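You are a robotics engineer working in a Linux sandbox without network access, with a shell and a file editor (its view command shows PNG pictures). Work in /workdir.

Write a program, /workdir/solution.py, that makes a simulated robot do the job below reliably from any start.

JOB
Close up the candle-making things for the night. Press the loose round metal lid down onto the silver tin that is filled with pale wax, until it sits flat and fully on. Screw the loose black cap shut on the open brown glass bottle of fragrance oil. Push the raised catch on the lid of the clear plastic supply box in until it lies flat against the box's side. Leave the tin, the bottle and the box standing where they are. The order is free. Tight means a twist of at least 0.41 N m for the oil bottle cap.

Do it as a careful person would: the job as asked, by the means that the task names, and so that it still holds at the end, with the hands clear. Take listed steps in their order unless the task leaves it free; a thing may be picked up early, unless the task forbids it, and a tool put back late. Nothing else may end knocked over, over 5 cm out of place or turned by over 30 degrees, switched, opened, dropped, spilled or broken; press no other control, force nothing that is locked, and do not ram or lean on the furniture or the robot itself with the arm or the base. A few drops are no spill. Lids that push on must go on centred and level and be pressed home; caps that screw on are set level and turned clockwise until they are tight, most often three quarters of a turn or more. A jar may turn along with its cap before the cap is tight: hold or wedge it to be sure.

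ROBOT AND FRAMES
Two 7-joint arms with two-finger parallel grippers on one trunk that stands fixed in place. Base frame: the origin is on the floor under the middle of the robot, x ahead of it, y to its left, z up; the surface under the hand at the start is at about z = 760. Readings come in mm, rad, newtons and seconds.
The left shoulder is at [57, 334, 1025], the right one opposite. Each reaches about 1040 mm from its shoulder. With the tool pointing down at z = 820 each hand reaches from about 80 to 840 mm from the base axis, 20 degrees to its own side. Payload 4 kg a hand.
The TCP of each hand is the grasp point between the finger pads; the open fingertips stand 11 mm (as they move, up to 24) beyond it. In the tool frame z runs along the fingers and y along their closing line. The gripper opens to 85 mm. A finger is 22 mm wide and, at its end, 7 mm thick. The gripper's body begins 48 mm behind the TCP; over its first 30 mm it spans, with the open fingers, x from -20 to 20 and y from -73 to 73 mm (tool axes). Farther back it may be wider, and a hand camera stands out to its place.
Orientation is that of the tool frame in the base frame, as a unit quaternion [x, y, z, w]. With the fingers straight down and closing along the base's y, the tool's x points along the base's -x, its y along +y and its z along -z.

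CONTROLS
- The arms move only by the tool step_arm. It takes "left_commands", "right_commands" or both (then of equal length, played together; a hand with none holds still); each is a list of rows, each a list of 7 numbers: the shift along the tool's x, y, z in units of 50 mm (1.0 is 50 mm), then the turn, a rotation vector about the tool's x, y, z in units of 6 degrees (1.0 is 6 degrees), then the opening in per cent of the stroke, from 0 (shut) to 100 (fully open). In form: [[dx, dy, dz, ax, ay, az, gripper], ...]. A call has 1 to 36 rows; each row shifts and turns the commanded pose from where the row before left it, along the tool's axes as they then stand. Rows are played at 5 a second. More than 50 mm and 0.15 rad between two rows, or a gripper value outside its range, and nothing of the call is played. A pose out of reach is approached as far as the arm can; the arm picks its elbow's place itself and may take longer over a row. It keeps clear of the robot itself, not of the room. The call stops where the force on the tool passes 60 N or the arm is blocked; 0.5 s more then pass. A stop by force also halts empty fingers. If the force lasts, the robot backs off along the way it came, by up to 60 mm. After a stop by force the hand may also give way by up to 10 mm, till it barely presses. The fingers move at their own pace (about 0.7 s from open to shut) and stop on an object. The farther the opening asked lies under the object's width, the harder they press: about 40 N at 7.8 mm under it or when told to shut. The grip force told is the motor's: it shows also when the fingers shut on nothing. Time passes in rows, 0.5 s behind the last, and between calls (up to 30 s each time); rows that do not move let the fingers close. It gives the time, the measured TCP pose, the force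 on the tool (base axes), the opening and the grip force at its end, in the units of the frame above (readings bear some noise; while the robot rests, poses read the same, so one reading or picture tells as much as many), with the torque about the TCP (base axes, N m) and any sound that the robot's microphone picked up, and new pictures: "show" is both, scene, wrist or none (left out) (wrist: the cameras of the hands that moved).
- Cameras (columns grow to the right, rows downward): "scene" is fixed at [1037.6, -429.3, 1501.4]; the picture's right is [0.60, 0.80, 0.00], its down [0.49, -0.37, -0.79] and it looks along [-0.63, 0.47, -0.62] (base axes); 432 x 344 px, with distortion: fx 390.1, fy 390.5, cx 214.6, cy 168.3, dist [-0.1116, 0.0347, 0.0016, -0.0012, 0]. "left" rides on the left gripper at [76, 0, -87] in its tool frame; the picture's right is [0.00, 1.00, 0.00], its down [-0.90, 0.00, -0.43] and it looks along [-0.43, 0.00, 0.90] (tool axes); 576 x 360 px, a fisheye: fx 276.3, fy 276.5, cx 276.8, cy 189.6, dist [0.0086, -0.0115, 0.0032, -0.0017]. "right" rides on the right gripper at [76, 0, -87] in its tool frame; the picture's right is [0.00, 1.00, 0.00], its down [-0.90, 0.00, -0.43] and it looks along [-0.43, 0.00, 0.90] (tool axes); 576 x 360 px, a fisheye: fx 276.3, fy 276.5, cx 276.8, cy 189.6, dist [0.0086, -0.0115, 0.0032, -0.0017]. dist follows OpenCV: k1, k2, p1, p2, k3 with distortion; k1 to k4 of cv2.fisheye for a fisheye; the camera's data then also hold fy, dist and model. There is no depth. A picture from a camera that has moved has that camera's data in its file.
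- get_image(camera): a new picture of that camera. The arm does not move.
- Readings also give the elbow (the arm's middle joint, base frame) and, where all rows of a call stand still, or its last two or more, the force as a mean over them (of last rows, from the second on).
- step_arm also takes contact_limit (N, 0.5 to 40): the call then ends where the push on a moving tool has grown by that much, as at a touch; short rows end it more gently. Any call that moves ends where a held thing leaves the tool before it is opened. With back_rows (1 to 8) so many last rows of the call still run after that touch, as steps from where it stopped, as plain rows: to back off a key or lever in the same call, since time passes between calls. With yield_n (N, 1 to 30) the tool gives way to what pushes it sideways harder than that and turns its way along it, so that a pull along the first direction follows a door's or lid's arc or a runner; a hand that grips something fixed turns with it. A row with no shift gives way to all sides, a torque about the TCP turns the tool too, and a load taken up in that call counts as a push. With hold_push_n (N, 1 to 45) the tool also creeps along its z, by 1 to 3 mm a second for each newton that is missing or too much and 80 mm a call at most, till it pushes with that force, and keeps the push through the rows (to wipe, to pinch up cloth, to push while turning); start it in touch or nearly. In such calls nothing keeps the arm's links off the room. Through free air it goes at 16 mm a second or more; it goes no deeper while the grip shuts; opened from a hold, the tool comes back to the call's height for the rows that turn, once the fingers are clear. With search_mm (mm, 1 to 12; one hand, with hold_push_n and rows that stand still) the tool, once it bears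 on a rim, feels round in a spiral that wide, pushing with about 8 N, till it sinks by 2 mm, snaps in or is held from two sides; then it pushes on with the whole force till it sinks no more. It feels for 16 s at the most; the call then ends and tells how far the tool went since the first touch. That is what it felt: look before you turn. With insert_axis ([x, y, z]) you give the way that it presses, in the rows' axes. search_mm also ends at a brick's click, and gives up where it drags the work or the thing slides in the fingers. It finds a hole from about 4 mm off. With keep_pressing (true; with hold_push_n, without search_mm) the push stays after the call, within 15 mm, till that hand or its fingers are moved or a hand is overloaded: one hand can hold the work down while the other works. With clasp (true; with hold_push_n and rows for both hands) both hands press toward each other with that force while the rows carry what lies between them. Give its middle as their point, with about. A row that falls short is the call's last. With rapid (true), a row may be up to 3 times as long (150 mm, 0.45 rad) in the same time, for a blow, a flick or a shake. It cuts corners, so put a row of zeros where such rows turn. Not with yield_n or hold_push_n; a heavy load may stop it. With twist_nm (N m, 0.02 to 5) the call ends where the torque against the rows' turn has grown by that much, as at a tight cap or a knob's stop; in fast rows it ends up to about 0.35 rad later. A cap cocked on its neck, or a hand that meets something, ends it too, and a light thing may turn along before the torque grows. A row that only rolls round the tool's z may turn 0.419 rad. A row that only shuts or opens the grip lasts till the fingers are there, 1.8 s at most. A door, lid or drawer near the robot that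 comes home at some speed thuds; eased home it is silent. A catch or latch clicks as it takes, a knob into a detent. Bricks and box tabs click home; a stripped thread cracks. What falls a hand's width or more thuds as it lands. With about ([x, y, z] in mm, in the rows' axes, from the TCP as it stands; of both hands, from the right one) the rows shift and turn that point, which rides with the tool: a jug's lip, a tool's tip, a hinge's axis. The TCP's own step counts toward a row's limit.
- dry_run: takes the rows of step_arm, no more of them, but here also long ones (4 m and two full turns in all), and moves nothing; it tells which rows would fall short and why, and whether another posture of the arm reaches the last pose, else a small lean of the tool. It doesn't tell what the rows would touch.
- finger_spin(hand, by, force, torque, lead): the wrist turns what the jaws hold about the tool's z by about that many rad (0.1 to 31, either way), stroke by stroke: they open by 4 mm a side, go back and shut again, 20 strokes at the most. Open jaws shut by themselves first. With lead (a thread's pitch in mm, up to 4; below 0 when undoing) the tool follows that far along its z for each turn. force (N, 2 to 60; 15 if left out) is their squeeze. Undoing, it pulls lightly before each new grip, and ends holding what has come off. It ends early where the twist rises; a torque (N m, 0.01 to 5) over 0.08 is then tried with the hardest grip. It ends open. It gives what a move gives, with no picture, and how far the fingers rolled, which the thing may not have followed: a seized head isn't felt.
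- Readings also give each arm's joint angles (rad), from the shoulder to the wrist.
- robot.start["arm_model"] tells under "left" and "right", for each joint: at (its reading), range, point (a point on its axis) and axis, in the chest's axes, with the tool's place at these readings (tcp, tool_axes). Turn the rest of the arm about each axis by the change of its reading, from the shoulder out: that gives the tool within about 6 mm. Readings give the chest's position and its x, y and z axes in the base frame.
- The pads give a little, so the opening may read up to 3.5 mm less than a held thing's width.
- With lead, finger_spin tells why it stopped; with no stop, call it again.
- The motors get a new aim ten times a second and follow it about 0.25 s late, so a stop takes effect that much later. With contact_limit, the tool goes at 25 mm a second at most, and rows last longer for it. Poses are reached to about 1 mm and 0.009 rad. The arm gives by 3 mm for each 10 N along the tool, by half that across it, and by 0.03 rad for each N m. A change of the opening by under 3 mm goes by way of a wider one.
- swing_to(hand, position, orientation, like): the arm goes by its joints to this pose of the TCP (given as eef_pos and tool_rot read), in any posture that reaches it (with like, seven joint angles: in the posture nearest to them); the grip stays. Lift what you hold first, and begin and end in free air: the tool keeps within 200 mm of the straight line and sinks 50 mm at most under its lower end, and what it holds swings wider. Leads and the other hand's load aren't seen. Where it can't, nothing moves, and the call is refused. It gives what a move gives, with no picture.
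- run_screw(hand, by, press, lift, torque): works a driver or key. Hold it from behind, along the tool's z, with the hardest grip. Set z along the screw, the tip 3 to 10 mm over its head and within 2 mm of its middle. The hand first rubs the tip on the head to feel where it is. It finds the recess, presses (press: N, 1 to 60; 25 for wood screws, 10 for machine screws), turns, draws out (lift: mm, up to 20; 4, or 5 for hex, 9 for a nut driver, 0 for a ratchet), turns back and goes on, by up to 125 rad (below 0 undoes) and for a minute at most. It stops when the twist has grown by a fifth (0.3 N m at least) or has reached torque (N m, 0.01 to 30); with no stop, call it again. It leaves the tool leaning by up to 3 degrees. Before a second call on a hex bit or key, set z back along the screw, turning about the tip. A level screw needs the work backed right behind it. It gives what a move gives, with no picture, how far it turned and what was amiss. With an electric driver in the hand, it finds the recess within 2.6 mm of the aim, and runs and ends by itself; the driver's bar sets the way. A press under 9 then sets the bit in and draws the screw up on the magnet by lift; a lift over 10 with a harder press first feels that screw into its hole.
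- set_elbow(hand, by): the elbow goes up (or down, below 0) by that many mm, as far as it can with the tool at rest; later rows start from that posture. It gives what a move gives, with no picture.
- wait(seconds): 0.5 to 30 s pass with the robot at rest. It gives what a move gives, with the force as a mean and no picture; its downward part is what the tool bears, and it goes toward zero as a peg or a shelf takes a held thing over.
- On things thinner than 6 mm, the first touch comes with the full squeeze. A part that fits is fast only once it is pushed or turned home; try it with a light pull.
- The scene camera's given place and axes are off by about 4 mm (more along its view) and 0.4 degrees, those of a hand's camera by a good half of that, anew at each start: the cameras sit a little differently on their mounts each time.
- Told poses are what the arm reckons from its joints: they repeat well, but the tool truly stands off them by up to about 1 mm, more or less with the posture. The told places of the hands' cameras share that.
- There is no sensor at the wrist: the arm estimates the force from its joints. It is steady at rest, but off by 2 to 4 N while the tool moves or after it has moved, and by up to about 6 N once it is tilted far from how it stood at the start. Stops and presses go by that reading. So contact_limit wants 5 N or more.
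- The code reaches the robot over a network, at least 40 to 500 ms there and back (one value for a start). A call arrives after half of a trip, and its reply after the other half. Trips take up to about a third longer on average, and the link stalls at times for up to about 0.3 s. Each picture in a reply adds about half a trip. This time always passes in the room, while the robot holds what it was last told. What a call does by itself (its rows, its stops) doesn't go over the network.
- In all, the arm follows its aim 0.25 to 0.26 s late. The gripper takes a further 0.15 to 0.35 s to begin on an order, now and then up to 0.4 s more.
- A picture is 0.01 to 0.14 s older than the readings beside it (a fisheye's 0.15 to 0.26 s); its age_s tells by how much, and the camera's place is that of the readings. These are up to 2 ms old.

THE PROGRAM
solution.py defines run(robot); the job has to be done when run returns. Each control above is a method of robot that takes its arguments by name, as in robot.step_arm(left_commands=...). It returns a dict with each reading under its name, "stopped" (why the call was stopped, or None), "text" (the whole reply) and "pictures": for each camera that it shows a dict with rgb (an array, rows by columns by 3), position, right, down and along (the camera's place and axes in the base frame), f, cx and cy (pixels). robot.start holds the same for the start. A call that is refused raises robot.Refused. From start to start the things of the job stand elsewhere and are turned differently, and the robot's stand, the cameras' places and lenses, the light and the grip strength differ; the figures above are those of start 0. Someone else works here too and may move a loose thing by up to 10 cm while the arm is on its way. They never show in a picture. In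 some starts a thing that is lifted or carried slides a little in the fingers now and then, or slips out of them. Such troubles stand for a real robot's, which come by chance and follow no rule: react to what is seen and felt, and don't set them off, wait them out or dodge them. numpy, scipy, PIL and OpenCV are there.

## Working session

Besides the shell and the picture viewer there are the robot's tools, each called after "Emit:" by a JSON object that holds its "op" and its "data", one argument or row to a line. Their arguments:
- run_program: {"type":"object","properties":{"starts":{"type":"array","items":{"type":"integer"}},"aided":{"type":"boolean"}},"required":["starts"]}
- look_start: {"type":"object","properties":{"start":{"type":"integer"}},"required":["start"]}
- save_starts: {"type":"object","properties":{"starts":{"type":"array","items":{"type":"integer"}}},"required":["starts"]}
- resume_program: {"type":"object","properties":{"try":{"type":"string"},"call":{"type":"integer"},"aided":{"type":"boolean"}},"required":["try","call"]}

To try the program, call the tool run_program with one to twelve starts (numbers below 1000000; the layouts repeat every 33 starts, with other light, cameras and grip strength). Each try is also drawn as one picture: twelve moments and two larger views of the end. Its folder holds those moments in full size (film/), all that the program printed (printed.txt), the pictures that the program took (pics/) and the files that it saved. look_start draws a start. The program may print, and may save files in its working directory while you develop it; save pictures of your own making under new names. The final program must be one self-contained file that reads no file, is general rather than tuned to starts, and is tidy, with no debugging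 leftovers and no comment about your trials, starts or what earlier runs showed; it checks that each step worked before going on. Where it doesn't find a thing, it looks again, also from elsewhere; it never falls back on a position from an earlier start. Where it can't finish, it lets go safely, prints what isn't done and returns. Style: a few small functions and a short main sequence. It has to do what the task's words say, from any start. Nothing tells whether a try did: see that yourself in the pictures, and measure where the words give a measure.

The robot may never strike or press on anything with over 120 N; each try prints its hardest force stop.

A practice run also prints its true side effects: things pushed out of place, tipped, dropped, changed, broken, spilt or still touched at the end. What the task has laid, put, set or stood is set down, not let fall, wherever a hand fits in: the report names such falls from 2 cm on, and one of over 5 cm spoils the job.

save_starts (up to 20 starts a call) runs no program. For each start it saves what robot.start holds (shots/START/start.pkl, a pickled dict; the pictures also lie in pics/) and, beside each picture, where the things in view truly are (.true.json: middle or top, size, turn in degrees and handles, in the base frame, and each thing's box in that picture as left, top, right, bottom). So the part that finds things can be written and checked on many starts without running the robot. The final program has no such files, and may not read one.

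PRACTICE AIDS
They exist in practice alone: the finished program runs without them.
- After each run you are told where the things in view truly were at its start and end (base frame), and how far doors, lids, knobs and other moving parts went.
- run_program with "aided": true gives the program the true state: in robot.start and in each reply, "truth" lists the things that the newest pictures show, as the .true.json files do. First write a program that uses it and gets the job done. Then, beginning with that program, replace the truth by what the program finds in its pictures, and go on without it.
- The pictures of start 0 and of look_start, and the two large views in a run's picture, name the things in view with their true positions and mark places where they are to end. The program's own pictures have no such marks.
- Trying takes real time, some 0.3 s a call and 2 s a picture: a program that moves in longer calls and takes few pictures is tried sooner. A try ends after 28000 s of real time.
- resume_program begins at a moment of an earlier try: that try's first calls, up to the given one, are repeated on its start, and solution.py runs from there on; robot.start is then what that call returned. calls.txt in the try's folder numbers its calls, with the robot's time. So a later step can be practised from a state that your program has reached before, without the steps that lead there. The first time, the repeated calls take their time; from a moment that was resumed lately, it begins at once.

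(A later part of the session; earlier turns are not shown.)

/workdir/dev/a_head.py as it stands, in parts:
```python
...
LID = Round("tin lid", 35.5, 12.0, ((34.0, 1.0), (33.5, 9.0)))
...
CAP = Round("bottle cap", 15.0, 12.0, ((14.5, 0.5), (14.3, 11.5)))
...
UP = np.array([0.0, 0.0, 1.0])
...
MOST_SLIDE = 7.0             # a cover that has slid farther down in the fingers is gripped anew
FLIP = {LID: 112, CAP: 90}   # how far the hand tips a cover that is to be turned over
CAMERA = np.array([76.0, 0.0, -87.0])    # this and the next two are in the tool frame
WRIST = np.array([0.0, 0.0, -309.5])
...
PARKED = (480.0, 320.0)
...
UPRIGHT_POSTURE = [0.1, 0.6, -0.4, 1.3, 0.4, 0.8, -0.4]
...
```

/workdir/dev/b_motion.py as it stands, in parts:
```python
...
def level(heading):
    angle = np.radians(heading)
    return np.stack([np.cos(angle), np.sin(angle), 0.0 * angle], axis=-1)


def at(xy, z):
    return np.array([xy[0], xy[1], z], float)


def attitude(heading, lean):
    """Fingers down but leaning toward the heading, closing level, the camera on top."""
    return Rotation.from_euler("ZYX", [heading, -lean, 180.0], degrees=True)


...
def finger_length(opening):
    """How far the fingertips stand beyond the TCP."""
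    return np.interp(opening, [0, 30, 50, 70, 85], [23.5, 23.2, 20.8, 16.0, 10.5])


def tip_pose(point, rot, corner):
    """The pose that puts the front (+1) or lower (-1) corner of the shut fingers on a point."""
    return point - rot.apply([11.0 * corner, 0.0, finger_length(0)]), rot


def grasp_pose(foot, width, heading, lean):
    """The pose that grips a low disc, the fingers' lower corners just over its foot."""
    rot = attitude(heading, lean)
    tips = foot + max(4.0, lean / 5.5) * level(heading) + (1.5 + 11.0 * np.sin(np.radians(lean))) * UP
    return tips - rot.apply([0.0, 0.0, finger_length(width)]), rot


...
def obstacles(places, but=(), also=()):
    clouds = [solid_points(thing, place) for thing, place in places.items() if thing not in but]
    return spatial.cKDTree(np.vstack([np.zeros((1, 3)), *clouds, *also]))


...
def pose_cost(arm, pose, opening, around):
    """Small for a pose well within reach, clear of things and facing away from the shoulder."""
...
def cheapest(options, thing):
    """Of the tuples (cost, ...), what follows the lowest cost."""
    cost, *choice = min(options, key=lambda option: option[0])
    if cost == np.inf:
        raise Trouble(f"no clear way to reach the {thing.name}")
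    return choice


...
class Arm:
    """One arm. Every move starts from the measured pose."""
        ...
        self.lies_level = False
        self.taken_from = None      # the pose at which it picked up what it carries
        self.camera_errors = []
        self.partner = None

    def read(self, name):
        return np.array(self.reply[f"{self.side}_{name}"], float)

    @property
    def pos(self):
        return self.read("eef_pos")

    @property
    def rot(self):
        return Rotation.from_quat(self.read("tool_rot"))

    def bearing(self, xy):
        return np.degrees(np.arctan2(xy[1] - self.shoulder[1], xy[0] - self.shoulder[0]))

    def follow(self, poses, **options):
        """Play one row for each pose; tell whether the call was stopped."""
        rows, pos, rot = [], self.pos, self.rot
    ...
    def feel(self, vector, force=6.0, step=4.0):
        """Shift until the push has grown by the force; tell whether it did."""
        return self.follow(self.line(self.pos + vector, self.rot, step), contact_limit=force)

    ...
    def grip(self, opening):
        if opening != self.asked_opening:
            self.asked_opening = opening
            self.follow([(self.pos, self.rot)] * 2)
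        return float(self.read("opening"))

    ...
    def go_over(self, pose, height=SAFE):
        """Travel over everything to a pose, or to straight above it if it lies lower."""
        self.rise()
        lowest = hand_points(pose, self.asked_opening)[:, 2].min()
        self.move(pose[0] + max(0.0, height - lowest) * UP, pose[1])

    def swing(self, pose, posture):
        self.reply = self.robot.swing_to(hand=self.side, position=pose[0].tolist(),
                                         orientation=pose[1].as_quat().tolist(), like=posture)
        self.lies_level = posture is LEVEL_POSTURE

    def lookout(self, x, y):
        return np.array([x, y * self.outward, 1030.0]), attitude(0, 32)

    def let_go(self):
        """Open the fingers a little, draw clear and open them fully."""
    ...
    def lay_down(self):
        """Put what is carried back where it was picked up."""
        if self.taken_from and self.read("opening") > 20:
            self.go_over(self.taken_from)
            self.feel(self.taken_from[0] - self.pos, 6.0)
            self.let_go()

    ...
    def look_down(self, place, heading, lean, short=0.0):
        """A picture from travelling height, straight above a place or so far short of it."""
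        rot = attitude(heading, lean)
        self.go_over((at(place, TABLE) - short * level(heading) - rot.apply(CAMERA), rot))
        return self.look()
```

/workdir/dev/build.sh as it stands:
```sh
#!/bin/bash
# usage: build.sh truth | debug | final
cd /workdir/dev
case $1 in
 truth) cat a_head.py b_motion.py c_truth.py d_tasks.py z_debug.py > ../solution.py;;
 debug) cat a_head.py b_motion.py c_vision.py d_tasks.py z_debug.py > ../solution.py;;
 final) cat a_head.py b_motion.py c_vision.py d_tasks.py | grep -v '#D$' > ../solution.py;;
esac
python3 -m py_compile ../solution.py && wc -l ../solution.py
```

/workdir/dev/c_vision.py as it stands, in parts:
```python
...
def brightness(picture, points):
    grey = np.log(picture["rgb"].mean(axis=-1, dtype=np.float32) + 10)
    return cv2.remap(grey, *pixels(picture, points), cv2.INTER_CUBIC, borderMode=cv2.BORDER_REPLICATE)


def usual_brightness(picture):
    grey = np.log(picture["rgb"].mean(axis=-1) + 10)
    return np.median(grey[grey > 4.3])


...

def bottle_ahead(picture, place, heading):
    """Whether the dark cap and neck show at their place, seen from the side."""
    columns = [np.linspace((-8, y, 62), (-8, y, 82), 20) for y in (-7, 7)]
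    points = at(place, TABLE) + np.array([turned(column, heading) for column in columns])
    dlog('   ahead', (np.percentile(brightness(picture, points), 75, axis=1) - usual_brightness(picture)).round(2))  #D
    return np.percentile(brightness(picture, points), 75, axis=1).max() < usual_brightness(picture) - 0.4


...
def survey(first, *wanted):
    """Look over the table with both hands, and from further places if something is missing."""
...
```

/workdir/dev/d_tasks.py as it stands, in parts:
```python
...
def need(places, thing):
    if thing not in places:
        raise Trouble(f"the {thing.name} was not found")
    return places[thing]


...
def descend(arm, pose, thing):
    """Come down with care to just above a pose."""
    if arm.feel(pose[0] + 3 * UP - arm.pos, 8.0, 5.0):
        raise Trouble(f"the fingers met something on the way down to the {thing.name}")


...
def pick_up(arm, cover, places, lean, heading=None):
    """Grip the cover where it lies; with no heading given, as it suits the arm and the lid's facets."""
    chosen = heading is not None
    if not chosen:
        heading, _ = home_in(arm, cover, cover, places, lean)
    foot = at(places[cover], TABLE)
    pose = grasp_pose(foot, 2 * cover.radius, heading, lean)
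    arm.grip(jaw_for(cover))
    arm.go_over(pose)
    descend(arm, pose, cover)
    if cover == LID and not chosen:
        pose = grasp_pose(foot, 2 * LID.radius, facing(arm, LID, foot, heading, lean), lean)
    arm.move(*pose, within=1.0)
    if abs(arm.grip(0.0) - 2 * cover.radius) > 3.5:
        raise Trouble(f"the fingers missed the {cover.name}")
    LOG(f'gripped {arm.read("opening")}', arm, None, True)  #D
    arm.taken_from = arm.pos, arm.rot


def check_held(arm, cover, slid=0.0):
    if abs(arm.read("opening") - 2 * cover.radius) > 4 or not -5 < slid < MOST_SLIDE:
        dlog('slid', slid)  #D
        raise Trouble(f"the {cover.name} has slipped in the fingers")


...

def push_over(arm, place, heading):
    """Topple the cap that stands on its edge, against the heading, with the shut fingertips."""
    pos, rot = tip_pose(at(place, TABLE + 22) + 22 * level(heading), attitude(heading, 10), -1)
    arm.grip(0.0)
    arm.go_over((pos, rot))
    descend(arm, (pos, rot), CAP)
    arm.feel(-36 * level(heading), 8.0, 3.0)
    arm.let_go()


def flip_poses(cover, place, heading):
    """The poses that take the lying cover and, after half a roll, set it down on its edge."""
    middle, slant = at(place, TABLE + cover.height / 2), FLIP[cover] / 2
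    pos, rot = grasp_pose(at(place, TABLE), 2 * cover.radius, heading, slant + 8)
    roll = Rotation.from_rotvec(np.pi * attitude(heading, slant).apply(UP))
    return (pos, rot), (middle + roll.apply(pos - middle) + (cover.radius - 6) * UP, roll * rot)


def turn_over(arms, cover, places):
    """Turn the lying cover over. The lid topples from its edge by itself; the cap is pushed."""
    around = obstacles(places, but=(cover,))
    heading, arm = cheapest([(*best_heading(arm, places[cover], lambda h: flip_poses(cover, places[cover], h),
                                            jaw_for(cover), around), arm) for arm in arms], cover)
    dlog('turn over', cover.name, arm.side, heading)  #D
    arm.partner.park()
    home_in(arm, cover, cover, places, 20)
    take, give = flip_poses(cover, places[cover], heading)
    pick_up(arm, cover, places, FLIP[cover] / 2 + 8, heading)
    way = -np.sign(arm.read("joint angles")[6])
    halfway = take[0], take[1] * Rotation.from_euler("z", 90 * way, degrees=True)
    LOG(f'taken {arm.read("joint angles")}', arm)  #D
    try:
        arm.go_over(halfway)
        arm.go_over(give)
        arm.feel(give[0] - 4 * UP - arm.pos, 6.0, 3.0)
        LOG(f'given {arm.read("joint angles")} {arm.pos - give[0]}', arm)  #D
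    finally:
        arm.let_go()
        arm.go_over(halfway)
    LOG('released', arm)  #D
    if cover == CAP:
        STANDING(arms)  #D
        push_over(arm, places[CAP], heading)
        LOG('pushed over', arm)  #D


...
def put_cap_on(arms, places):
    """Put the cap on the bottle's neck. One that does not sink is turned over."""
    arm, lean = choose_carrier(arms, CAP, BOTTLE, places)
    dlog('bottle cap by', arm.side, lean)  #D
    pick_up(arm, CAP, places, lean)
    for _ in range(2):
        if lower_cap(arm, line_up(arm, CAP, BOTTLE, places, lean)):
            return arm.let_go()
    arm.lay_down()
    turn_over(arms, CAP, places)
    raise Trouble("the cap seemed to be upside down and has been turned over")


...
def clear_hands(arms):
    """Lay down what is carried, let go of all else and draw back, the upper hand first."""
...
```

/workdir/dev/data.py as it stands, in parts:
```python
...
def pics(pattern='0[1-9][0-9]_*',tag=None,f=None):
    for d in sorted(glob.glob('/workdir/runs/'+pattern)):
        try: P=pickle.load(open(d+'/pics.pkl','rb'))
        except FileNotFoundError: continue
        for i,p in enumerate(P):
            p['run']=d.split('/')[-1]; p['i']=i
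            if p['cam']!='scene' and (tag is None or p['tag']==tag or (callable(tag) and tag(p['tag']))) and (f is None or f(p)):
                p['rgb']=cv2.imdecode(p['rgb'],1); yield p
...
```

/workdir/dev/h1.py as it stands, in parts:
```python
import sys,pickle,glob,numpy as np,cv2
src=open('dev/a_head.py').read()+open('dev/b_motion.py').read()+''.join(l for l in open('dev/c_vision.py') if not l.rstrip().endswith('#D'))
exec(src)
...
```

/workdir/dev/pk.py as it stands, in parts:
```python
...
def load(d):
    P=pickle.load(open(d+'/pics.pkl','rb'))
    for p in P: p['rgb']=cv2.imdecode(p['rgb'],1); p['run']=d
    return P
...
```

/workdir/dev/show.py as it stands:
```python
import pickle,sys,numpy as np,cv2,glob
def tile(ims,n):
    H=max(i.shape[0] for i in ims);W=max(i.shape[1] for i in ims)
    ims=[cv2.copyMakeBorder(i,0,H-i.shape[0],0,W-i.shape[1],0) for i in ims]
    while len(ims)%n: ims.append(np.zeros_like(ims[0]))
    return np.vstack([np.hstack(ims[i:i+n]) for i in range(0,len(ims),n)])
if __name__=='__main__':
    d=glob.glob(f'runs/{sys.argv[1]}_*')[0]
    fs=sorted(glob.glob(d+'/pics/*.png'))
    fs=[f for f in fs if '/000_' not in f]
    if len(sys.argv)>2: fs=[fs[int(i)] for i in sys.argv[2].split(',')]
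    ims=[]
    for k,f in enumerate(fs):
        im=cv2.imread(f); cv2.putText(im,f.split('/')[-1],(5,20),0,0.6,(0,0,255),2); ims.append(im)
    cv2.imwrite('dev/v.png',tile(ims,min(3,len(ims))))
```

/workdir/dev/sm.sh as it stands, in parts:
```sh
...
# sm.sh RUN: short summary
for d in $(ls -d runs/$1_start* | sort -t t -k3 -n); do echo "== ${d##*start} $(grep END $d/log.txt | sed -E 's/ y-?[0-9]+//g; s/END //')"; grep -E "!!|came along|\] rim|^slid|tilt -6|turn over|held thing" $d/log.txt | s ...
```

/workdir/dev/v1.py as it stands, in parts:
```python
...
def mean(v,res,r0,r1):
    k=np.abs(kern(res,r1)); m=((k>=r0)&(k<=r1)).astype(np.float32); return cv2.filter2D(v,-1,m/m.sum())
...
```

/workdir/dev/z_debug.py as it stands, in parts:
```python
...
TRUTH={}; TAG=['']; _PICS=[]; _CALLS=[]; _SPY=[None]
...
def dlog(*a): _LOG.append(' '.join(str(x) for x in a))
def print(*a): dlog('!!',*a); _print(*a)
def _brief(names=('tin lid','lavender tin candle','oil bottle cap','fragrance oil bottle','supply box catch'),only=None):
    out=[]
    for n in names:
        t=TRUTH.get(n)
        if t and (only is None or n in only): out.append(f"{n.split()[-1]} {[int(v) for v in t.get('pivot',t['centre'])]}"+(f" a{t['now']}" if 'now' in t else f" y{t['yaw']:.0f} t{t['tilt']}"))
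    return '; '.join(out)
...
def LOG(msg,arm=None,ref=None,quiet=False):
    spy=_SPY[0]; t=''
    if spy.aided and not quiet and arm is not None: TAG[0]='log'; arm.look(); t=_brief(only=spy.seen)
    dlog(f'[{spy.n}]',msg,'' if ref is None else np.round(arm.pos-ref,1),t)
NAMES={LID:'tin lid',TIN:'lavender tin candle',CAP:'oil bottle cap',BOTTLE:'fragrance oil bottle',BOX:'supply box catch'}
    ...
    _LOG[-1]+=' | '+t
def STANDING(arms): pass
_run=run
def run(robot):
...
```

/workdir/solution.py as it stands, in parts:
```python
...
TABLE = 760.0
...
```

```bash
cd /workdir; cp -r dev dev_bak5; python3 - <<'E'
import re
p='dev/a_head.py'; s=open(p).read()
s=s.replace('''FLIP = {LID: 112, CAP: 90}   # how far the hand tips a cover that is to be turned over
''','''SQUEEZE = {LID: 0.0, CAP: 26.0}    # the opening asked for to carry it: hard, and gently
FLIP = {LID: 112, CAP: 90}   # how far the hand tips a cover that is to be turned over
FLIP_LEAN = 60
''')
open(p,'w').write(s)
p='dev/b_motion.py'; s=open(p).read()
s=s.replace('''    tips = foot + max(4.0, lean / 5.5) * level(heading) + (1.5 + 11.0 * np.sin(np.radians(lean))) * UP
    return tips - rot.apply([0.0, 0.0, finger_length(width)]), rot
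''','''    ahead, above = np.clip(lean / 5.5, 4.0, 6.5), 1.5 + 11.0 * np.sin(np.radians(lean))
    return foot + ahead * level(heading) + above * UP - rot.apply([0, 0, finger_length(width)]), rot
''')
s=s.replace('''    def bearing(self, xy):''','''    @property
    def holds(self):
        """Whether something keeps the fingers from shutting as far as they were asked to."""
        return self.read("opening") > self.asked_opening + 2

    def bearing(self, xy):''')
s=s.replace('''if self.taken_from and self.read("opening") > 20:''','''if self.taken_from and self.holds:''')
open(p,'w').write(s)
p='dev/d_tasks.py'; s=open(p).read()
s=s.replace('''    if abs(arm.grip(0.0) - 2 * cover.radius) > 3.5:
        raise''','''    if abs(arm.grip(SQUEEZE[cover]) - 2 * cover.radius) > 3.5 or not arm.holds:
        raise''')
s=s.replace('''    if abs(arm.read("opening") - 2 * cover.radius) > 4 or not -5 < slid < MOST_SLIDE:''','''    if not (arm.holds and abs(arm.read("opening") - 2 * cover.radius) < 4 and -5 < slid < MOST_SLIDE):''')
s=s.replace("heading, slant + 8)","heading, FLIP_LEAN)").replace("FLIP[cover] / 2 + 8","FLIP_LEAN")
open(p,'w').write(s)
E
cat > dev/x12.py <<'E'

def STANDING(arms):
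    arm=arms[0]
    for k in range(1):
        c=np.array(TRUTH['oil bottle cap']['centre'])
        TAG[0]='standing'; arm.look_down(c,arm.bearing(c),20); dlog('stands',_brief(only=['oil bottle cap']))
    if SURVEY[0]: survey(arms[0],CAP); SURVEY[0]-=1
SURVEY=[2]
def _run(robot):
    arms = [Arm(robot, "left"), Arm(robot, "right")]
    for arm, partner in zip(arms, arms[::-1]):
        arm.partner = partner
        arm.swing(arm.lookout(*PARKED), UPRIGHT_POSTURE)
    places=survey(arms[0],CAP)
    for k in range(N):
        try:
            places[CAP]=at(TRUTH[NAMES[CAP]]['centre'],0)
            turn_over(arms,CAP,places)
        except Trouble as t: print(t)
        arms[0].look_down(places[CAP],0,20); print(k,_brief(only=['oil bottle cap']))
E
bash dev/build.sh debug; (cat dev/x12.py; echo N=4) >> solution.py
```

```text
1140 ../solution.py
```

Emit:
{"op": "run_program", "data": {
  "starts": [118],
  "aided": true
}}

```text
start 118: the program crashed; ended at 188 s after 87 calls; force stops 1, the hardest at 65 N; side effects: none; picture: runs/043_start118/film.png
truly, at the start (base frame, mm): lavender tin candle middle [790.0, 66.0, 782.0], turned -4.0 degrees; fragrance oil bottle middle [760.0, -89.0, 800.0], turned -17.0 degrees; supply box catch middle [698.0, -270.0, 813.0], turned to 80.0 degrees (shut 0.0, open 80.0); tin lid middle [680.0, 150.0, 766.0], turned -90.0 degrees; oil bottle cap middle [680.0, -20.0, 766.0], turned -90.0 degrees
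truly, at the end (base frame, mm): lavender tin candle middle [790.0, 66.0, 782.0], turned -4.0 degrees; fragrance oil bottle middle [760.0, -89.0, 800.0], turned -17.0 degrees; supply box catch middle [698.0, -270.0, 813.0], turned to 80.0 degrees (shut 0.0, open 80.0); oil bottle cap middle [659.0, -5.0, 775.0], turned -62.0 degrees; tin lid middle [680.0, 150.0, 766.0], turned -90.0 degrees; long tealight wick middle [738.0, -198.0, 810.0], turned -90.0 degrees; dye bottle middle [737.0, -205.0, 774.0], turned 172.0 degrees; dye bottle cap middle [734.0, -222.0, 774.0], turned 172.0 degrees; dye bottle middle [737.0, -249.0, 805.0], turned -178.0 degrees; beeswax lump middle [775.0, -201.0, 774.0], turned -90.0 degrees; dye bottle middle [779.0, -231.0, 805.0], turned 12.0 degrees; dye bottle cap middle [737.0, -267.0, 805.0], turned -178.0 degrees; dye bottle cap middle [782.0, -248.0, 805.0], turned 12.0 degrees; dye bottle middle [727.0, -265.0, 774.0], turned -178.0 degrees; supply box lid middle [769.0, -270.0, 829.0], turned to -0.0 degrees (shut 0.0, open 115.0); dye bottle middle [809.0, -249.0, 805.0], turned 0.0 degrees
truly, parts that move: supply box catch turns from 0 (shut) to 80 (open) degrees: 80 at the start, 80 to 80 on the way, 80 at the end; supply box lid turns from 0 (shut) to 115 (open) degrees: -0 at the start, -0 to -0 on the way, -0 at the end
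0 cap [664, -11, 766] y33 t180
the left hand was stopped: stopped in row 4 (left hand): the force on the tool passed its limit at 65 N (the readings are from after the stop) (hand on the other arm); the commanded pose is now the measured one
Traceback (most recent call last):
  File "solution.py", line 1132, in run
    try: _run(_SPY[0])
         ~~~~^^^^^^^^^
  File "solution.py", line 1160, in _run
    arms[0].look_down(places[CAP],0,20); print(k,_brief(only=['oil bottle cap']))
    ~~~~~~~~~~~~~~~~~^^^^^^^^^^^^^^^^^^
  File "solution.py", line 314, in look_down
    self.go_over((at(place, TABLE) - short * level(heading) - rot.apply(CAMERA), rot))
    ~~~~~~~~~~~~^^^^^^^^^^^^^^^^^^^^^^^^^^^^^^^^^^^^^^^^^^^^^^^^^^^^^^^^^^^^^^^^^^^^^^
  File "solution.py", line 263, in go_over
    self.move(pose[0] + max(0.0, height - lowest) * UP, pose[1])
    ~~~~~~~~~^^^^^^^^^^^^^^^^^^^^^^^^^^^^^^^^^^^^^^^^^^^^^^^^^^^
  File "solution.py", line 225, in move
    raise Trouble(f"the {self.side} hand was stopped: {self.reply['stopped']}")
<run_path>.Trouble: the left hand was stopped: stopped in row 2 (left hand): the arm was blocked (hand on the other arm); the commanded pose is now the measured one
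```

```bash
cd /workdir; cut -c1-200 runs/043_start118/log.txt
```

```text
survey | tin 0.86/0.27 e4 | box 0.68/0.41 e2 | bottle 0.84/0.26 e4 | lid 0.58/0.23 e2 | cap 0.93/0.38 e2
turn over bottle cap left -29.60603079618136
   [16] fit bottle cap 360 0.82 moved [-0.5  1.2  0. ] err [-0.5  1.2  0. ]
[23] gripped 29.7  
[24] taken [ 0.934  1.127  0.625  1.911  0.222 -0.89  -0.689]  lid [680, 150, 766] y-90 t0; candle [790, 66, 782] y-4 t0; cap [680, -20, 766] y-90 t0; bottle [760, -89, 800] y-17 t0; catch [706, -270,
[29] given [ 1.148  1.361  1.422  1.541  1.34  -1.117  1.014] [0.22560117 0.4560629  0.10821063]  lid [680, 150, 766] y-90 t0; candle [790, 66, 782] y-4 t0; cap [680, -19, 775] y60 t90; bottle [760, -
[34] released  lid [680, 150, 766] y-90 t0; candle [790, 66, 782] y-4 t0; cap [681, -18, 775] y60 t90; bottle [760, -89, 800] y-17 t0; catch [706, -270, 812] a80.0
stands cap [681, -18, 775] y60 t90
survey | tin 0.85/0.27 e4 | box 0.67/0.40 e2 | bottle 0.84/0.27 e4 | lid 0.58/0.25 e2 | cap 0.79/0.40 e0
[55] pushed over  lid [680, 150, 766] y-90 t0; candle [790, 66, 782] y-4 t0; cap [664, -11, 766] y33 t180; bottle [760, -89, 800] y-17 t0; catch [706, -270, 812] a80.0
!! 0 cap [664, -11, 766] y33 t180
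turn over bottle cap right 28.018568432251612
   [61] fit bottle cap 360 0.78 moved [-1.1  1.   0. ] err [-1.1  1.   0. ]
[67] gripped 29.7  
[68] taken [ 0.84   1.073  0.499  2.002  0.164 -0.935 -0.524]  lid [680, 150, 766] y-90 t0; candle [790, 66, 782] y-4 t0; cap [663, -9, 766] y33 t180; bottle [760, -89, 800] y-17 t0; catch [706, -270,
[73] given [ 0.737  0.874  0.41   1.637 -1.166  0.305 -2.135] [-0.70239699  0.31032252  0.50821063]  lid [680, 150, 766] y-90 t0; candle [790, 66, 782] y-4 t0; cap [662, -10, 775] y-72 t91; bottle [76
[78] released  lid [680, 150, 766] y-90 t0; candle [790, 66, 782] y-4 t0; cap [659, -5, 775] y-62 t90; bottle [760, -89, 800] y-17 t0; catch [706, -270, 812] a80.0
stands cap [659, -5, 775] y-62 t90
   >> [84] stopped in row 4 (left hand): the force on the tool passed its limit at 65 N (the readings are from after the stop) (hand on the other arm); the commanded pose is now the measured one
!! the left hand was stopped: stopped in row 4 (left hand): the force on the tool passed its limit at 65 N (the readings are from after the stop) (hand on the other arm); the commanded pose is now the
   >> [86] stopped in row 2 (left hand): the arm was blocked (hand on the other arm); the commanded pose is now the measured one
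END lid [680, 150, 766] y-90 t0; candle [790, 66, 782] y-4 t0; cap [659, -5, 775] y-62 t90; bottle [760, -89, 800] y-17 t0; catch [706, -270, 812] a80.0 t 187.9
```

```bash
cd /workdir; cat dev/pk.py; python3 - <<'E'
import pickle
P=pickle.load(open('runs/043_start118/pics.pkl','rb'))
print([(i,p['tag']) for i,p in enumerate(P) if p['tag'] not in('survey',)])
E
```

```text
import pickle,glob,sys,cv2,numpy as np
sys.path.insert(0,'/workdir/dev')
from show import tile
def load(d):
    P=pickle.load(open(d+'/pics.pkl','rb'))
    for p in P: p['rgb']=cv2.imdecode(p['rgb'],1); p['run']=d
    return P
def sheet(ims,labels,n=3,out='dev/v.png',scale=1.):
    o=[]
    for im,l in zip(ims,labels):
        im=np.ascontiguousarray(im[...,::-1]) if im.ndim==3 else cv2.cvtColor(im,cv2.COLOR_GRAY2BGR)
        if scale!=1: im=cv2.resize(im,None,fx=scale,fy=scale,interpolation=cv2.INTER_AREA if scale<1 else cv2.INTER_CUBIC)
        cv2.putText(im,l,(3,14),0,0.45,(0,0,255),1); o.append(im)
    cv2.imwrite(out,tile(o,min(n,len(o))))
if __name__=='__main__':
    P=load('runs/'+sys.argv[1])
    if len(sys.argv)==2:
        for i,p in enumerate(P): print(i,p['n'],p['cam'],p['tag'])
    else:
        idx=[int(i) for i in sys.argv[2].split(',')]
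        sheet([P[i]['rgb'] for i in idx],[f"{i} {P[i]['tag']}" for i in idx],int(sys.argv[3]) if len(sys.argv)>3 else 3)
[(6, 'inspect oil bottle cap'), (7, 'log'), (8, 'log'), (9, 'log'), (10, 'standing'), (17, 'log'), (18, ''), (19, 'inspect oil bottle cap'), (20, 'log'), (21, 'log'), (22, 'log'), (23, 'standing'), (24, 'end')]
```

```bash
cd /workdir; python3 dev/pk.py 043_start118 8,10,11,23 2
```

```text
(no output)
```

View /workdir/dev/v.png

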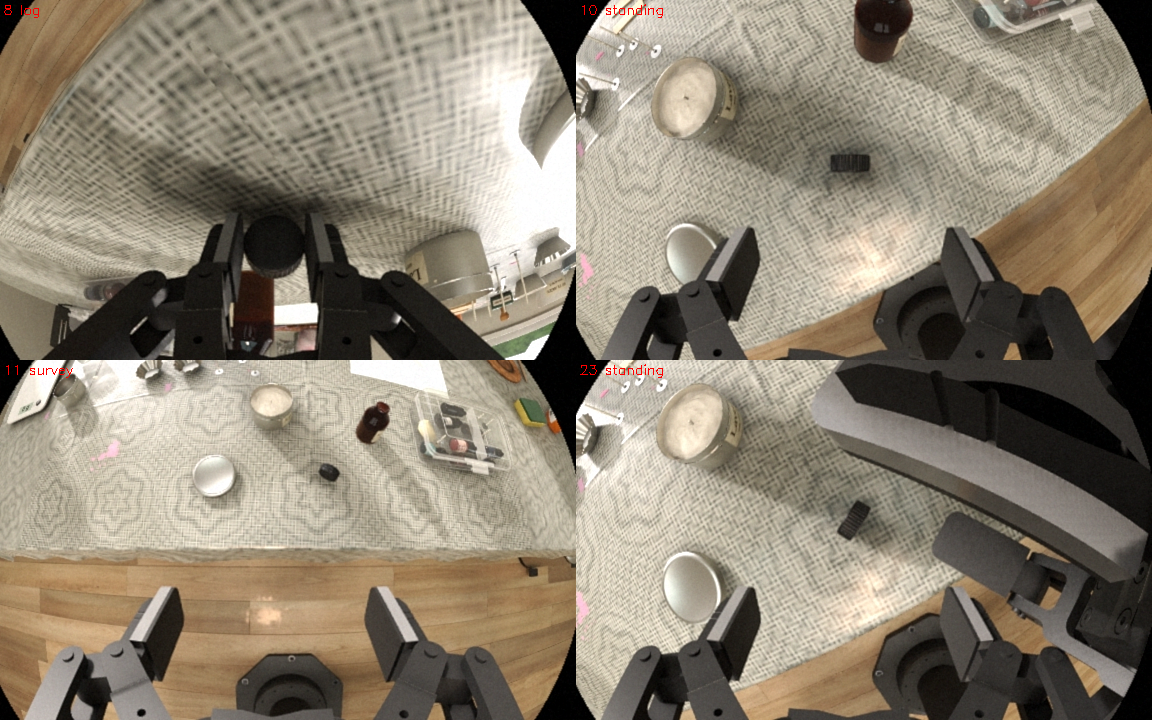

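```bash
cd /workdir; python3 - <<'E'
p='dev/c_vision.py'; s=open(p).read()
s=s.replace('''def bottle_ahead(''','''def cap_on_edge(picture, place):
    """The place of the cap, facing along its axis, if from above it shows as a dark bar; else None."""
    patch = np.moveaxis(np.mgrid[-25:25:0.5, -25:25:0.5, 0:1][..., 0], 0, -1)
    points = at(place, TABLE + CAP.radius) + patch
    dark = brightness(picture, points) < usual_brightness(picture) - 0.7
    bar = points[ndimage.binary_opening(dark, iterations=3)][:, :2]
    if len(bar) < 500:
        return None
    spreads, axes = np.linalg.eigh(np.cov(bar.T))
    width, length = np.sqrt(12 * spreads)
    dlog('   bar', round(width, 1), round(length, 1), bar.mean(axis=0).round(), np.degrees(np.arctan2(axes[1, 0], axes[0, 0])).round())  #D
    if width > 1.6 * CAP.height or abs(length - 2 * CAP.radius) > 6:
        return None
    return at(bar.mean(axis=0), np.degrees(np.arctan2(axes[1, 0], axes[0, 0])))


def bottle_ahead(''')
open(p,'w').write(s)
p='dev/d_tasks.py'; s=open(p).read()
a=s.index('def push_over('); b=s.index('def flip_poses(')
s=s[:a]+'''def push_over(arm, places, way=180.0):
    """If the cap stands on its edge, topple it with the shut fingertips, best toward that heading."""
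    bearing = arm.bearing(need(places, CAP))
    TAG[0] = 'standing'  #D
    place = cap_on_edge(arm.look_down(places[CAP], bearing, 20), places[CAP])
    if place is None:
        return
    rot = attitude(bearing + (place[2] - bearing + 45) % 90 - 45, 10)
    around, options = obstacles(places, but=(CAP,)), []
    for push in level(place[2] + np.array([0.0, 180.0])):
        pose = tip_pose(at(place, TABLE + 21) - 24 * push, rot, 0)
        options.append((pose_cost(arm, pose, 0.0, around) - 30 * push @ level(way), pose, push))
    pose, push = cheapest(options, CAP)
    arm.grip(0.0)
    arm.go_over(pose)
    descend(arm, pose, CAP)
    arm.feel(40 * push, 8.0, 3.0)
    arm.let_go()
    LOG('pushed over', arm)  #D
    places[CAP] = at(place, 0.0) + 21 * push


'''+s[b:]
s=s.replace('''        STANDING(arms)  #D
        push_over(arm, places[CAP], heading)
        LOG('pushed over', arm)  #D
''','''        push_over(arm, places, heading + 180)
''')
s=s.replace('''    pick_up(arm, CAP, places, lean)
    for _ in range(2):''','''    push_over(arm, places)
    pick_up(arm, CAP, places, lean)
    for _ in range(2):''')
open(p,'w').write(s)
p='dev/z_debug.py'; s=open(p).read()
s=s.replace('def STANDING(arms): pass\n','')
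open(p,'w').write(s)
E
cat > dev/x12.py <<'E'

def _run(robot):
    arms = [Arm(robot, "left"), Arm(robot, "right")]
    for arm, partner in zip(arms, arms[::-1]):
        arm.partner = partner
        arm.swing(arm.lookout(*PARKED), UPRIGHT_POSTURE)
    for cover in SEQ:
        places=survey(arms[0],cover)
        try:
            need(places,cover)
            if cover==CAP: push_over(arms[0],places)
            turn_over(arms,cover,places)
        except Trouble as t: print(t)
        clear_hands(arms)
        LOG('clear',arms[0]); print(_brief(only=[NAMES[cover]]))
E
bash dev/build.sh debug; (cat dev/x12.py; echo "SEQ=[CAP,CAP,LID,LID,CAP,CAP]") >> solution.py; grep -n "def swing" -A4 dev/b_motion.py
```

```text
1166 ../solution.py
207:    def swing(self, pose, posture):
208-        self.reply = self.robot.swing_to(hand=self.side, position=pose[0].tolist(),
209-                                         orientation=pose[1].as_quat().tolist(), like=posture)
210-        self.lies_level = posture is LEVEL_POSTURE
211-
```

Emit:
{"op": "run_program", "data": {
  "starts": [122,125],
  "aided": true
}}

```text
start 122: the program ran to its end; ended at 463 s after 223 calls; force stops 0; side effects: none; picture: runs/044_start122/film.png
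truly, at the start (base frame, mm): lavender tin candle middle [719.0, 301.0, 782.0], turned -178.0 degrees; fragrance oil bottle middle [735.0, 138.0, 800.0], turned -4.0 degrees; supply box catch middle [648.0, -170.0, 813.0], turned to 80.0 degrees (shut 0.0, open 80.0); dye bottle cap middle [687.0, -167.0, 805.0], turned -178.0 degrees; dye bottle middle [687.0, -150.0, 805.0], turned -178.0 degrees; dye bottle middle [688.0, -222.0, 805.0], turned -176.0 degrees; dye bottle cap middle [689.0, -239.0, 805.0], turned -176.0 degrees; supply box lid middle [719.0, -170.0, 829.0], turned to -0.0 degrees (shut 0.0, open 115.0); long tealight wick middle [688.0, -98.0, 810.0], turned -90.0 degrees; dye bottle middle [677.0, -166.0, 774.0], turned -178.0 degrees; dye bottle cap middle [677.0, -183.0, 774.0], turned -178.0 degrees; dye bottle middle [679.0, -227.0, 774.0], turned 3.0 degrees; dye bottle cap middle [680.0, -244.0, 774.0], turned 3.0 degrees; dye bottle cap middle [684.0, -122.0, 774.0], turned 172.0 degrees; long tealight wick middle [722.0, -210.0, 810.0], turned -90.0 degrees; lift-out tray middle [720.0, -170.0, 804.0], turned -90.0 degrees
truly, at the end (base frame, mm): lavender tin candle middle [719.0, 301.0, 782.0], turned -178.0 degrees; fragrance oil bottle middle [735.0, 138.0, 800.0], turned -4.0 degrees; supply box catch middle [648.0, -170.0, 813.0], turned to 80.0 degrees (shut 0.0, open 80.0); tin lid middle [630.0, 250.0, 766.0], turned -90.0 degrees; dye bottle cap middle [689.0, -239.0, 805.0], turned -176.0 degrees; dye bottle middle [688.0, -222.0, 805.0], turned -176.0 degrees; dye bottle cap middle [680.0, -244.0, 774.0], turned 3.0 degrees; dye bottle middle [679.0, -227.0, 774.0], turned 3.0 degrees; dye bottle cap middle [687.0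, -167.0, 805.0], turned -178.0 degrees; supply box lid middle [719.0, -170.0, 829.0], turned to -0.0 degrees (shut 0.0, open 115.0); dye bottle cap middle [707.0, -248.0, 774.0], turned 2.0 degrees; long tealight wick middle [722.0, -210.0, 810.0], turned -90.0 degrees; dye bottle cap middle [677.0, -183.0, 774.0], turned -178.0 degrees; dye bottle middle [687.0, -150.0, 805.0], turned -178.0 degrees; dye bottle middle [707.0, -231.0, 774.0], turned 2.0 degrees; dye bottle middle [677.0, -166.0, 774.0], turned -178.0 degrees
truly, parts that move: supply box catch turns from 0 (shut) to 80 (open) degrees: 80 at the start, 80 to 80 on the way, 80 at the end; supply box lid turns from 0 (shut) to 115 (open) degrees: -0 at the start, -0 to -0 on the way, -0 at the end
cap [613, 89, 766] y39 t180
cap [601, 85, 766] y24 t0
no clear way to reach the tin lid
lid [630, 250, 766] y-90 t0
no clear way to reach the tin lid
lid [630, 250, 766] y-90 t0
the right hand fell 5 mm short
cap [727, 29, 775] y-27 t90
Trouble with clearing the left hand: the left hand fell 11 mm short
cap [743, -16, 766] y162 t180

start 125: the program ran to its end; ended at 351 s after 202 calls; force stops 0; side effects: none; picture: runs/044_start125/film.png
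truly, at the start (base frame, mm): lavender tin candle middle [776.0, 337.0, 782.0], turned -60.0 degrees; fragrance oil bottle middle [692.0, -21.0, 800.0], turned -30.0 degrees; supply box catch middle [648.0, -170.0, 813.0], turned to 80.0 degrees (shut 0.0, open 80.0); tin lid middle [630.0, 250.0, 766.0], turned -90.0 degrees; dye bottle cap middle [687.0, -167.0, 805.0], turned -178.0 degrees; dye bottle middle [687.0, -150.0, 805.0], turned -178.0 degrees; dye bottle middle [688.0, -222.0, 805.0], turned -176.0 degrees; supply box lid middle [719.0, -170.0, 829.0], turned to -0.0 degrees (shut 0.0, open 115.0); dye bottle cap middle [689.0, -239.0, 805.0], turned -176.0 degrees; long tealight wick middle [688.0, -98.0, 810.0], turned -90.0 degrees; dye bottle middle [677.0, -166.0, 774.0], turned -178.0 degrees; dye bottle middle [679.0, -227.0, 774.0], turned 3.0 degrees; oil bottle cap middle [630.0, 80.0, 766.0], turned -90.0 degrees; dye bottle cap middle [684.0, -122.0, 774.0], turned 172.0 degrees; dye bottle cap middle [680.0, -244.0, 774.0], turned 3.0 degrees; dye bottle middle [687.0, -105.0, 774.0], turned 172.0 degrees
truly, at the end (base frame, mm): lavender tin candle middle [776.0, 337.0, 782.0], turned -60.0 degrees; fragrance oil bottle middle [692.0, -21.0, 800.0], turned -30.0 degrees; supply box catch middle [648.0, -170.0, 813.0], turned to 80.0 degrees (shut 0.0, open 80.0); tin lid middle [630.0, 250.0, 766.0], turned -90.0 degrees; dye bottle cap middle [689.0, -239.0, 805.0], turned -176.0 degrees; dye bottle middle [688.0, -222.0, 805.0], turned -176.0 degrees; dye bottle cap middle [680.0, -244.0, 774.0], turned 3.0 degrees; dye bottle middle [679.0, -227.0, 774.0], turned 3.0 degrees; dye bottle cap middle [687.0, -167.0, 805.0],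 turned -178.0 degrees; supply box lid middle [719.0, -170.0, 829.0], turned to -0.0 degrees (shut 0.0, open 115.0); dye bottle cap middle [707.0, -248.0, 774.0], turned 2.0 degrees; long tealight wick middle [722.0, -210.0, 810.0], turned -90.0 degrees; dye bottle cap middle [677.0, -183.0, 774.0], turned -178.0 degrees; dye bottle middle [687.0, -150.0, 805.0], turned -178.0 degrees; dye bottle middle [707.0, -231.0, 774.0], turned 2.0 degrees; dye bottle middle [677.0, -166.0, 774.0], turned -178.0 degrees
truly, parts that move: supply box catch turns from 0 (shut) to 80 (open) degrees: 80 at the start, 80 to 80 on the way, 80 at the end; supply box lid turns from 0 (shut) to 115 (open) degrees: -0 at the start, -0 to -0 on the way, -0 at the end
cap [612, 71, 766] y153 t180
cap [600, 74, 766] y167 t0
no clear way to reach the tin lid
lid [630, 250, 766] y-90 t0
no clear way to reach the tin lid
lid [630, 250, 766] y-90 t0
the right hand fell 6 mm short
cap [629, 34, 766] y79 t180
the right hand fell 5 mm short
cap [667, 157, 766] y0 t180
```

```bash
cd /workdir; for s in 122 125; do grep -vE "fit|clear |gripped" runs/044_start$s/log.txt | sed -E 's/(lid|candle|bottle|catch) \[[^]]*\] [ya][^;]*;? ?//g; s/survey.*\| (cap.*)/survey \1/' | cut -c1-170; done
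```

```text
survey cap 0.98/0.51 e1
   bar 24.8 26.7 [630.  80.] -75.0
turn over bottle cap left -23.91153058126776
[25] taken [ 0.784  1.066  0.511  2.197  0.152 -1.119 -0.503]  cap [630, 80, 766] y-90 t0; 
[30] given [ 1.14   1.218  1.323  1.869  1.323 -1.031  1.283] [0.21928584 0.71094382 0.10821063]  cap [630, 81, 775] y66 t90; 
[35] released  cap [629, 79, 775] y66 t90; 
   bar 16.4 28.2 [629.  79.] 150.0
[45] pushed over  cap [613, 89, 766] y39 t180; 
!! cap [613, 89, 766] y39 t180
survey cap 1.00/0.49 e0
   bar 24.8 24.9 [613.  90.] -76.0
turn over bottle cap right 37.23091453480073
[74] taken [ 1.176  1.187  0.78   1.972  0.26  -0.962 -0.852]  cap [613, 89, 766] y39 t180; 
[79] given [ 0.764  0.869  0.199  1.581 -0.705  0.223 -2.515] [-0.03209671  1.20937795  0.30821063]  cap [613, 90, 775] y-50 t90; 
[84] released  cap [611, 92, 775] y-53 t90; 
   bar 12.2 28.2 [611.  91.] -143.0
[94] pushed over  cap [601, 85, 766] y24 t0; 
!! cap [601, 85, 766] y24 t0
survey cap 0.94/0.51 e1
turn over tin lid right 45.520631005528415
!! 
survey cap 0.93/0.51 e1
turn over tin lid right 45.520631005528415
!! 
survey cap 0.93/0.55 e1
   bar 24.5 25.0 [601.  85.] -99.0
turn over bottle cap right 37.538039714172754
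[149] taken [ 0.012  1.393 -1.018  1.969  2.85   1.077 -1.986]  cap [600, 86, 766] y24 t0; 
   >> [152] right hand out of reach, approached as far as the arm can: row 9 (row 9: joint 6, 7 at its end (1 is at the shoulder); short by 1.0 mm and 0.052 rad)
   >> [153] right hand out of reach, approached as far as the arm can: row 1 (row 1: joint 6, 7 at its end (1 is at the shoulder); short by 1.0 mm and 0.087 rad)
   >> [154] right hand out of reach, approached as far as the arm can: row 1 (row 1: joint 6, 7 at its end (1 is at the shoulder); short by 2.0 mm and 0.087 rad)
   >> [155] right hand out of reach, approached as far as the arm can: row 1 (row 1: joint 6, 7 at its end (1 is at the shoulder); short by 2.0 mm and 0.087 rad)
   >> [156] heard: thud
!! the right hand fell 5 mm short
!! cap [727, 29, 775] y-27 t90
survey cap 0.80/0.55 e2
   bar 14.3 28.0 [726.  29.] -116.0
[184] pushed over  cap [728, 0, 766] y19 t180; 
turn over bottle cap left -26.172008508774518
[195] taken [ 0.906  1.176  0.705  1.792  0.286 -0.819 -0.824]  cap [728, 0, 766] y20 t180; 
[200] given [ 1.051  1.449  1.525  1.393  1.306 -1.19   0.878] [ 0.10463391  0.69947483 -0.69178937]  cap [728, 1, 775] y-117 t90; 
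[205] released  cap [723, -9, 775] y-118 t90; 
   bar 14.3 25.2 [722. -11.] 158.0
[215] pushed over  cap [743, -16, 766] y162 t180; 
   >> [216] left hand out of reach, approached as far as the arm can: row 2 (row 2: joint 7 at its end (1 is at the shoulder); short by 10.0 mm and 0.0 rad)
   >> [217] left hand out of reach, approached as far as the arm can: row 1 (row 1: joint 7 at its end (1 is at the shoulder); short by 9.0 mm and 0.0 rad)
   >> [218] left hand out of reach, approached as far as the arm can: row 1 (row 1: joint 7 at its end (1 is at the shoulder); short by 19.0 mm and 0.017 rad)
   >> [219] left hand out of reach, approached as far as the arm can: row 1 (row 1: joint 7 at its end (1 is at the shoulder); short by 10.0 mm and 0.017 rad)
!! Trouble with clearing the left hand: the left hand fell 11 mm short
!! cap [743, -16, 766] y162 t180
END cap [743, -16, 766] y162 t180; 
survey cap 0.97/0.46 e2
   bar 24.6 25.1 [630.  80.] -81.0
turn over bottle cap right 35.91085798616997
[27] taken [ 0.934  1.066  0.456  1.937  0.178 -0.881 -0.489]  cap [630, 80, 766] y-90 t0; 
[32] given [ 0.918  0.922  0.508  1.566 -1.175  0.387 -2.173] [-0.40386911  0.60174277  0.80821063]  cap [629, 80, 775] y126 t90; 
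[37] released  cap [627, 82, 775] y126 t90; 
   bar 12.6 31.2 [627.  82.] -145.0
[47] pushed over  cap [612, 71, 766] y153 t180; 
!! cap [612, 71, 766] y153 t180
survey cap 0.99/0.47 e2
   bar 24.0 24.8 [611.  72.] -77.0
turn over bottle cap left -25.4774196845739
[74] taken [ 0.89   1.117  0.616  2.243  0.161 -1.189 -0.606]  cap [612, 71, 766] y153 t180; 
[79] given [ 1.201  1.332  1.468  1.92   1.251 -1.204  1.276] [0.72945489 0.09811689 0.60821063]  cap [612, 72, 775] y-129 t90; 
[84] released  cap [611, 70, 775] y-115 t90; 
   bar 13.1 28.4 [610.  71.] 154.0
[94] pushed over  cap [600, 74, 766] y167 t0; 
!! cap [600, 74, 766] y167 t0
survey cap 0.92/0.45 e1
turn over tin lid right 45.59577519404468
!! 
survey cap 0.92/0.46 e1
turn over tin lid right 45.59577519404468
!! 
survey cap 0.93/0.47 e1
   bar 24.2 24.7 [599.  74.] -95.0
turn over bottle cap right 36.912120025461995
[149] taken [ 0.101  1.248 -0.808  1.997  2.897  1.03  -2.258]  cap [600, 75, 766] y167 t0; 
   >> [152] right hand out of reach, approached as far as the arm can: row 9 (row 9: joint 6, 7 at its end (1 is at the shoulder); short by 2.0 mm and 0.087 rad)
   >> [153] right hand out of reach, approached as far as the arm can: row 1 (row 1: joint 6, 7 at its end (1 is at the shoulder); short by 2.0 mm and 0.105 rad)
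   >> [154] right hand out of reach, approached as far as the arm can: row 1 (row 1: joint 6, 7 at its end (1 is at the shoulder); short by 2.0 mm and 0.105 rad)
   >> [155] right hand out of reach, approached as far as the arm can: row 1 (row 1: joint 6, 7 at its end (1 is at the shoulder); short by 2.0 mm and 0.105 rad)
   >> [156] heard: thud
!! the right hand fell 6 mm short
!! cap [629, 34, 766] y79 t180
survey cap 0.99/0.47 e3
   bar 24.3 24.6 [628.  35.] 137.0
turn over bottle cap right 33.01148883819321
[188] taken [-0.185  1.634 -1.283  1.986  2.845  1.182 -1.625]  cap [630, 34, 766] y79 t180; 
   >> [191] right hand out of reach, approached as far as the arm can: row 9 (row 9: joint 6, 7 at its end (1 is at the shoulder); short by 1.0 mm and 0.07 rad)
   >> [192] right hand out of reach, approached as far as the arm can: row 1 (row 1: joint 6, 7 at its end (1 is at the shoulder); short by 1.0 mm and 0.105 rad)
   >> [193] right hand out of reach, approached as far as the arm can: row 1 (row 1: joint 6, 7 at its end (1 is at the shoulder); short by 2.0 mm and 0.105 rad)
   >> [194] right hand out of reach, approached as far as the arm can: row 1 (row 1: joint 6, 7 at its end (1 is at the shoulder); short by 2.0 mm and 0.087 rad)
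   >> [195] heard: thud
!! the right hand fell 5 mm short
!! cap [667, 157, 766] y0 t180
END cap [667, 157, 766] y0 t180; 
```

```bash
cd /workdir; python3 - <<'E'
import pickle,numpy as np,glob
U=np.array([0.1, 0.6, -0.4, 1.3, 0.4, 0.8, -0.4])
for d in sorted(glob.glob('runs/038_start*'))[:6]+['runs/044_start122','runs/044_start125']:
    C=pickle.load(open(d+'/calls.pkl','rb')); o=[]
    for side,sg in (('left',1),('right',-1)):
        last=None
        for n,k,kw,r in C:
            if side+'_eef_pos' in r and np.linalg.norm(np.array(r[side+'_eef_pos'])-[480,320*sg,1030])<6:
                v=round(float(np.abs(np.array(r[side+'_joint angles'])-U).max()),1)
                if v!=last: o.append(v); last=v
        o.append('|')
    print(d[5:],*o)
S=pickle.load(open('shots/0/start.pkl','rb'))
print([j['range'] for j in S['arm_model']['left']['joints']] if 'joints' in S['arm_model']['left'] else S['arm_model']['left'])
E
```

```text
038_start118 0.8 | 0.8 0.9 1.2 1.0 |
038_start119 0.8 1.0 | 0.8 |
038_start120 0.8 1.0 1.4 1.6 1.5 1.7 | 0.8 |
038_start121 0.8 1.1 2.4 0.8 | 0.8 1.0 1.2 1.7 |
038_start122 0.8 1.0 | 0.8 |
038_start123 0.8 | 0.8 |
044_start122 0.8 1.0 2.6 | 0.8 1.6 1.5 1.8 1.7 |
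044_start125 0.8 | 0.8 1.1 1.7 1.8 |
{'at': [-0.59743, 0.1021, 0.15691, 1.71967, -0.01606, 1.32052, -2.38447], 'range': [[-3.05433, 3.05433], [-2.19911, 2.19911], [-3.05433, 3.05433], [0.03491, 2.53073], [-3.05433, 3.05433], [-2.04204, 2.04204], [-3.05433, 3.05433]], 'point': [[60.0, 330.0, -128.4], [57.0, 334.4, 0.0], [71.1, 351.8, 209.3], [93.2, 359.2, 418.5], [244.3, 493.3, 366.9], [319.0, 563.7, 340.7], [319.1, 563.7, 173.3]], 'axis': [[0.0, 0.0, -1.0], [-0.5625, 0.8268, 0.0], [0.0842, 0.0573, 0.9948], [-0.6841, 0.7292, 0.0159], [0.704, 0.6658, -0.2471], [-0.6871, 0.7266, 0.0003], [0.0003, 0.0006, -1.0]], 'slides': [False, False, False, False, False, False, False], 'tcp': [319.2, 563.8, 31.2], 'tool_axes': [[-1.0, -0.0004, -0.0003], [-0.0004, 1.0, 0.0006], [0.0003, 0.0006, -1.0]]}
```

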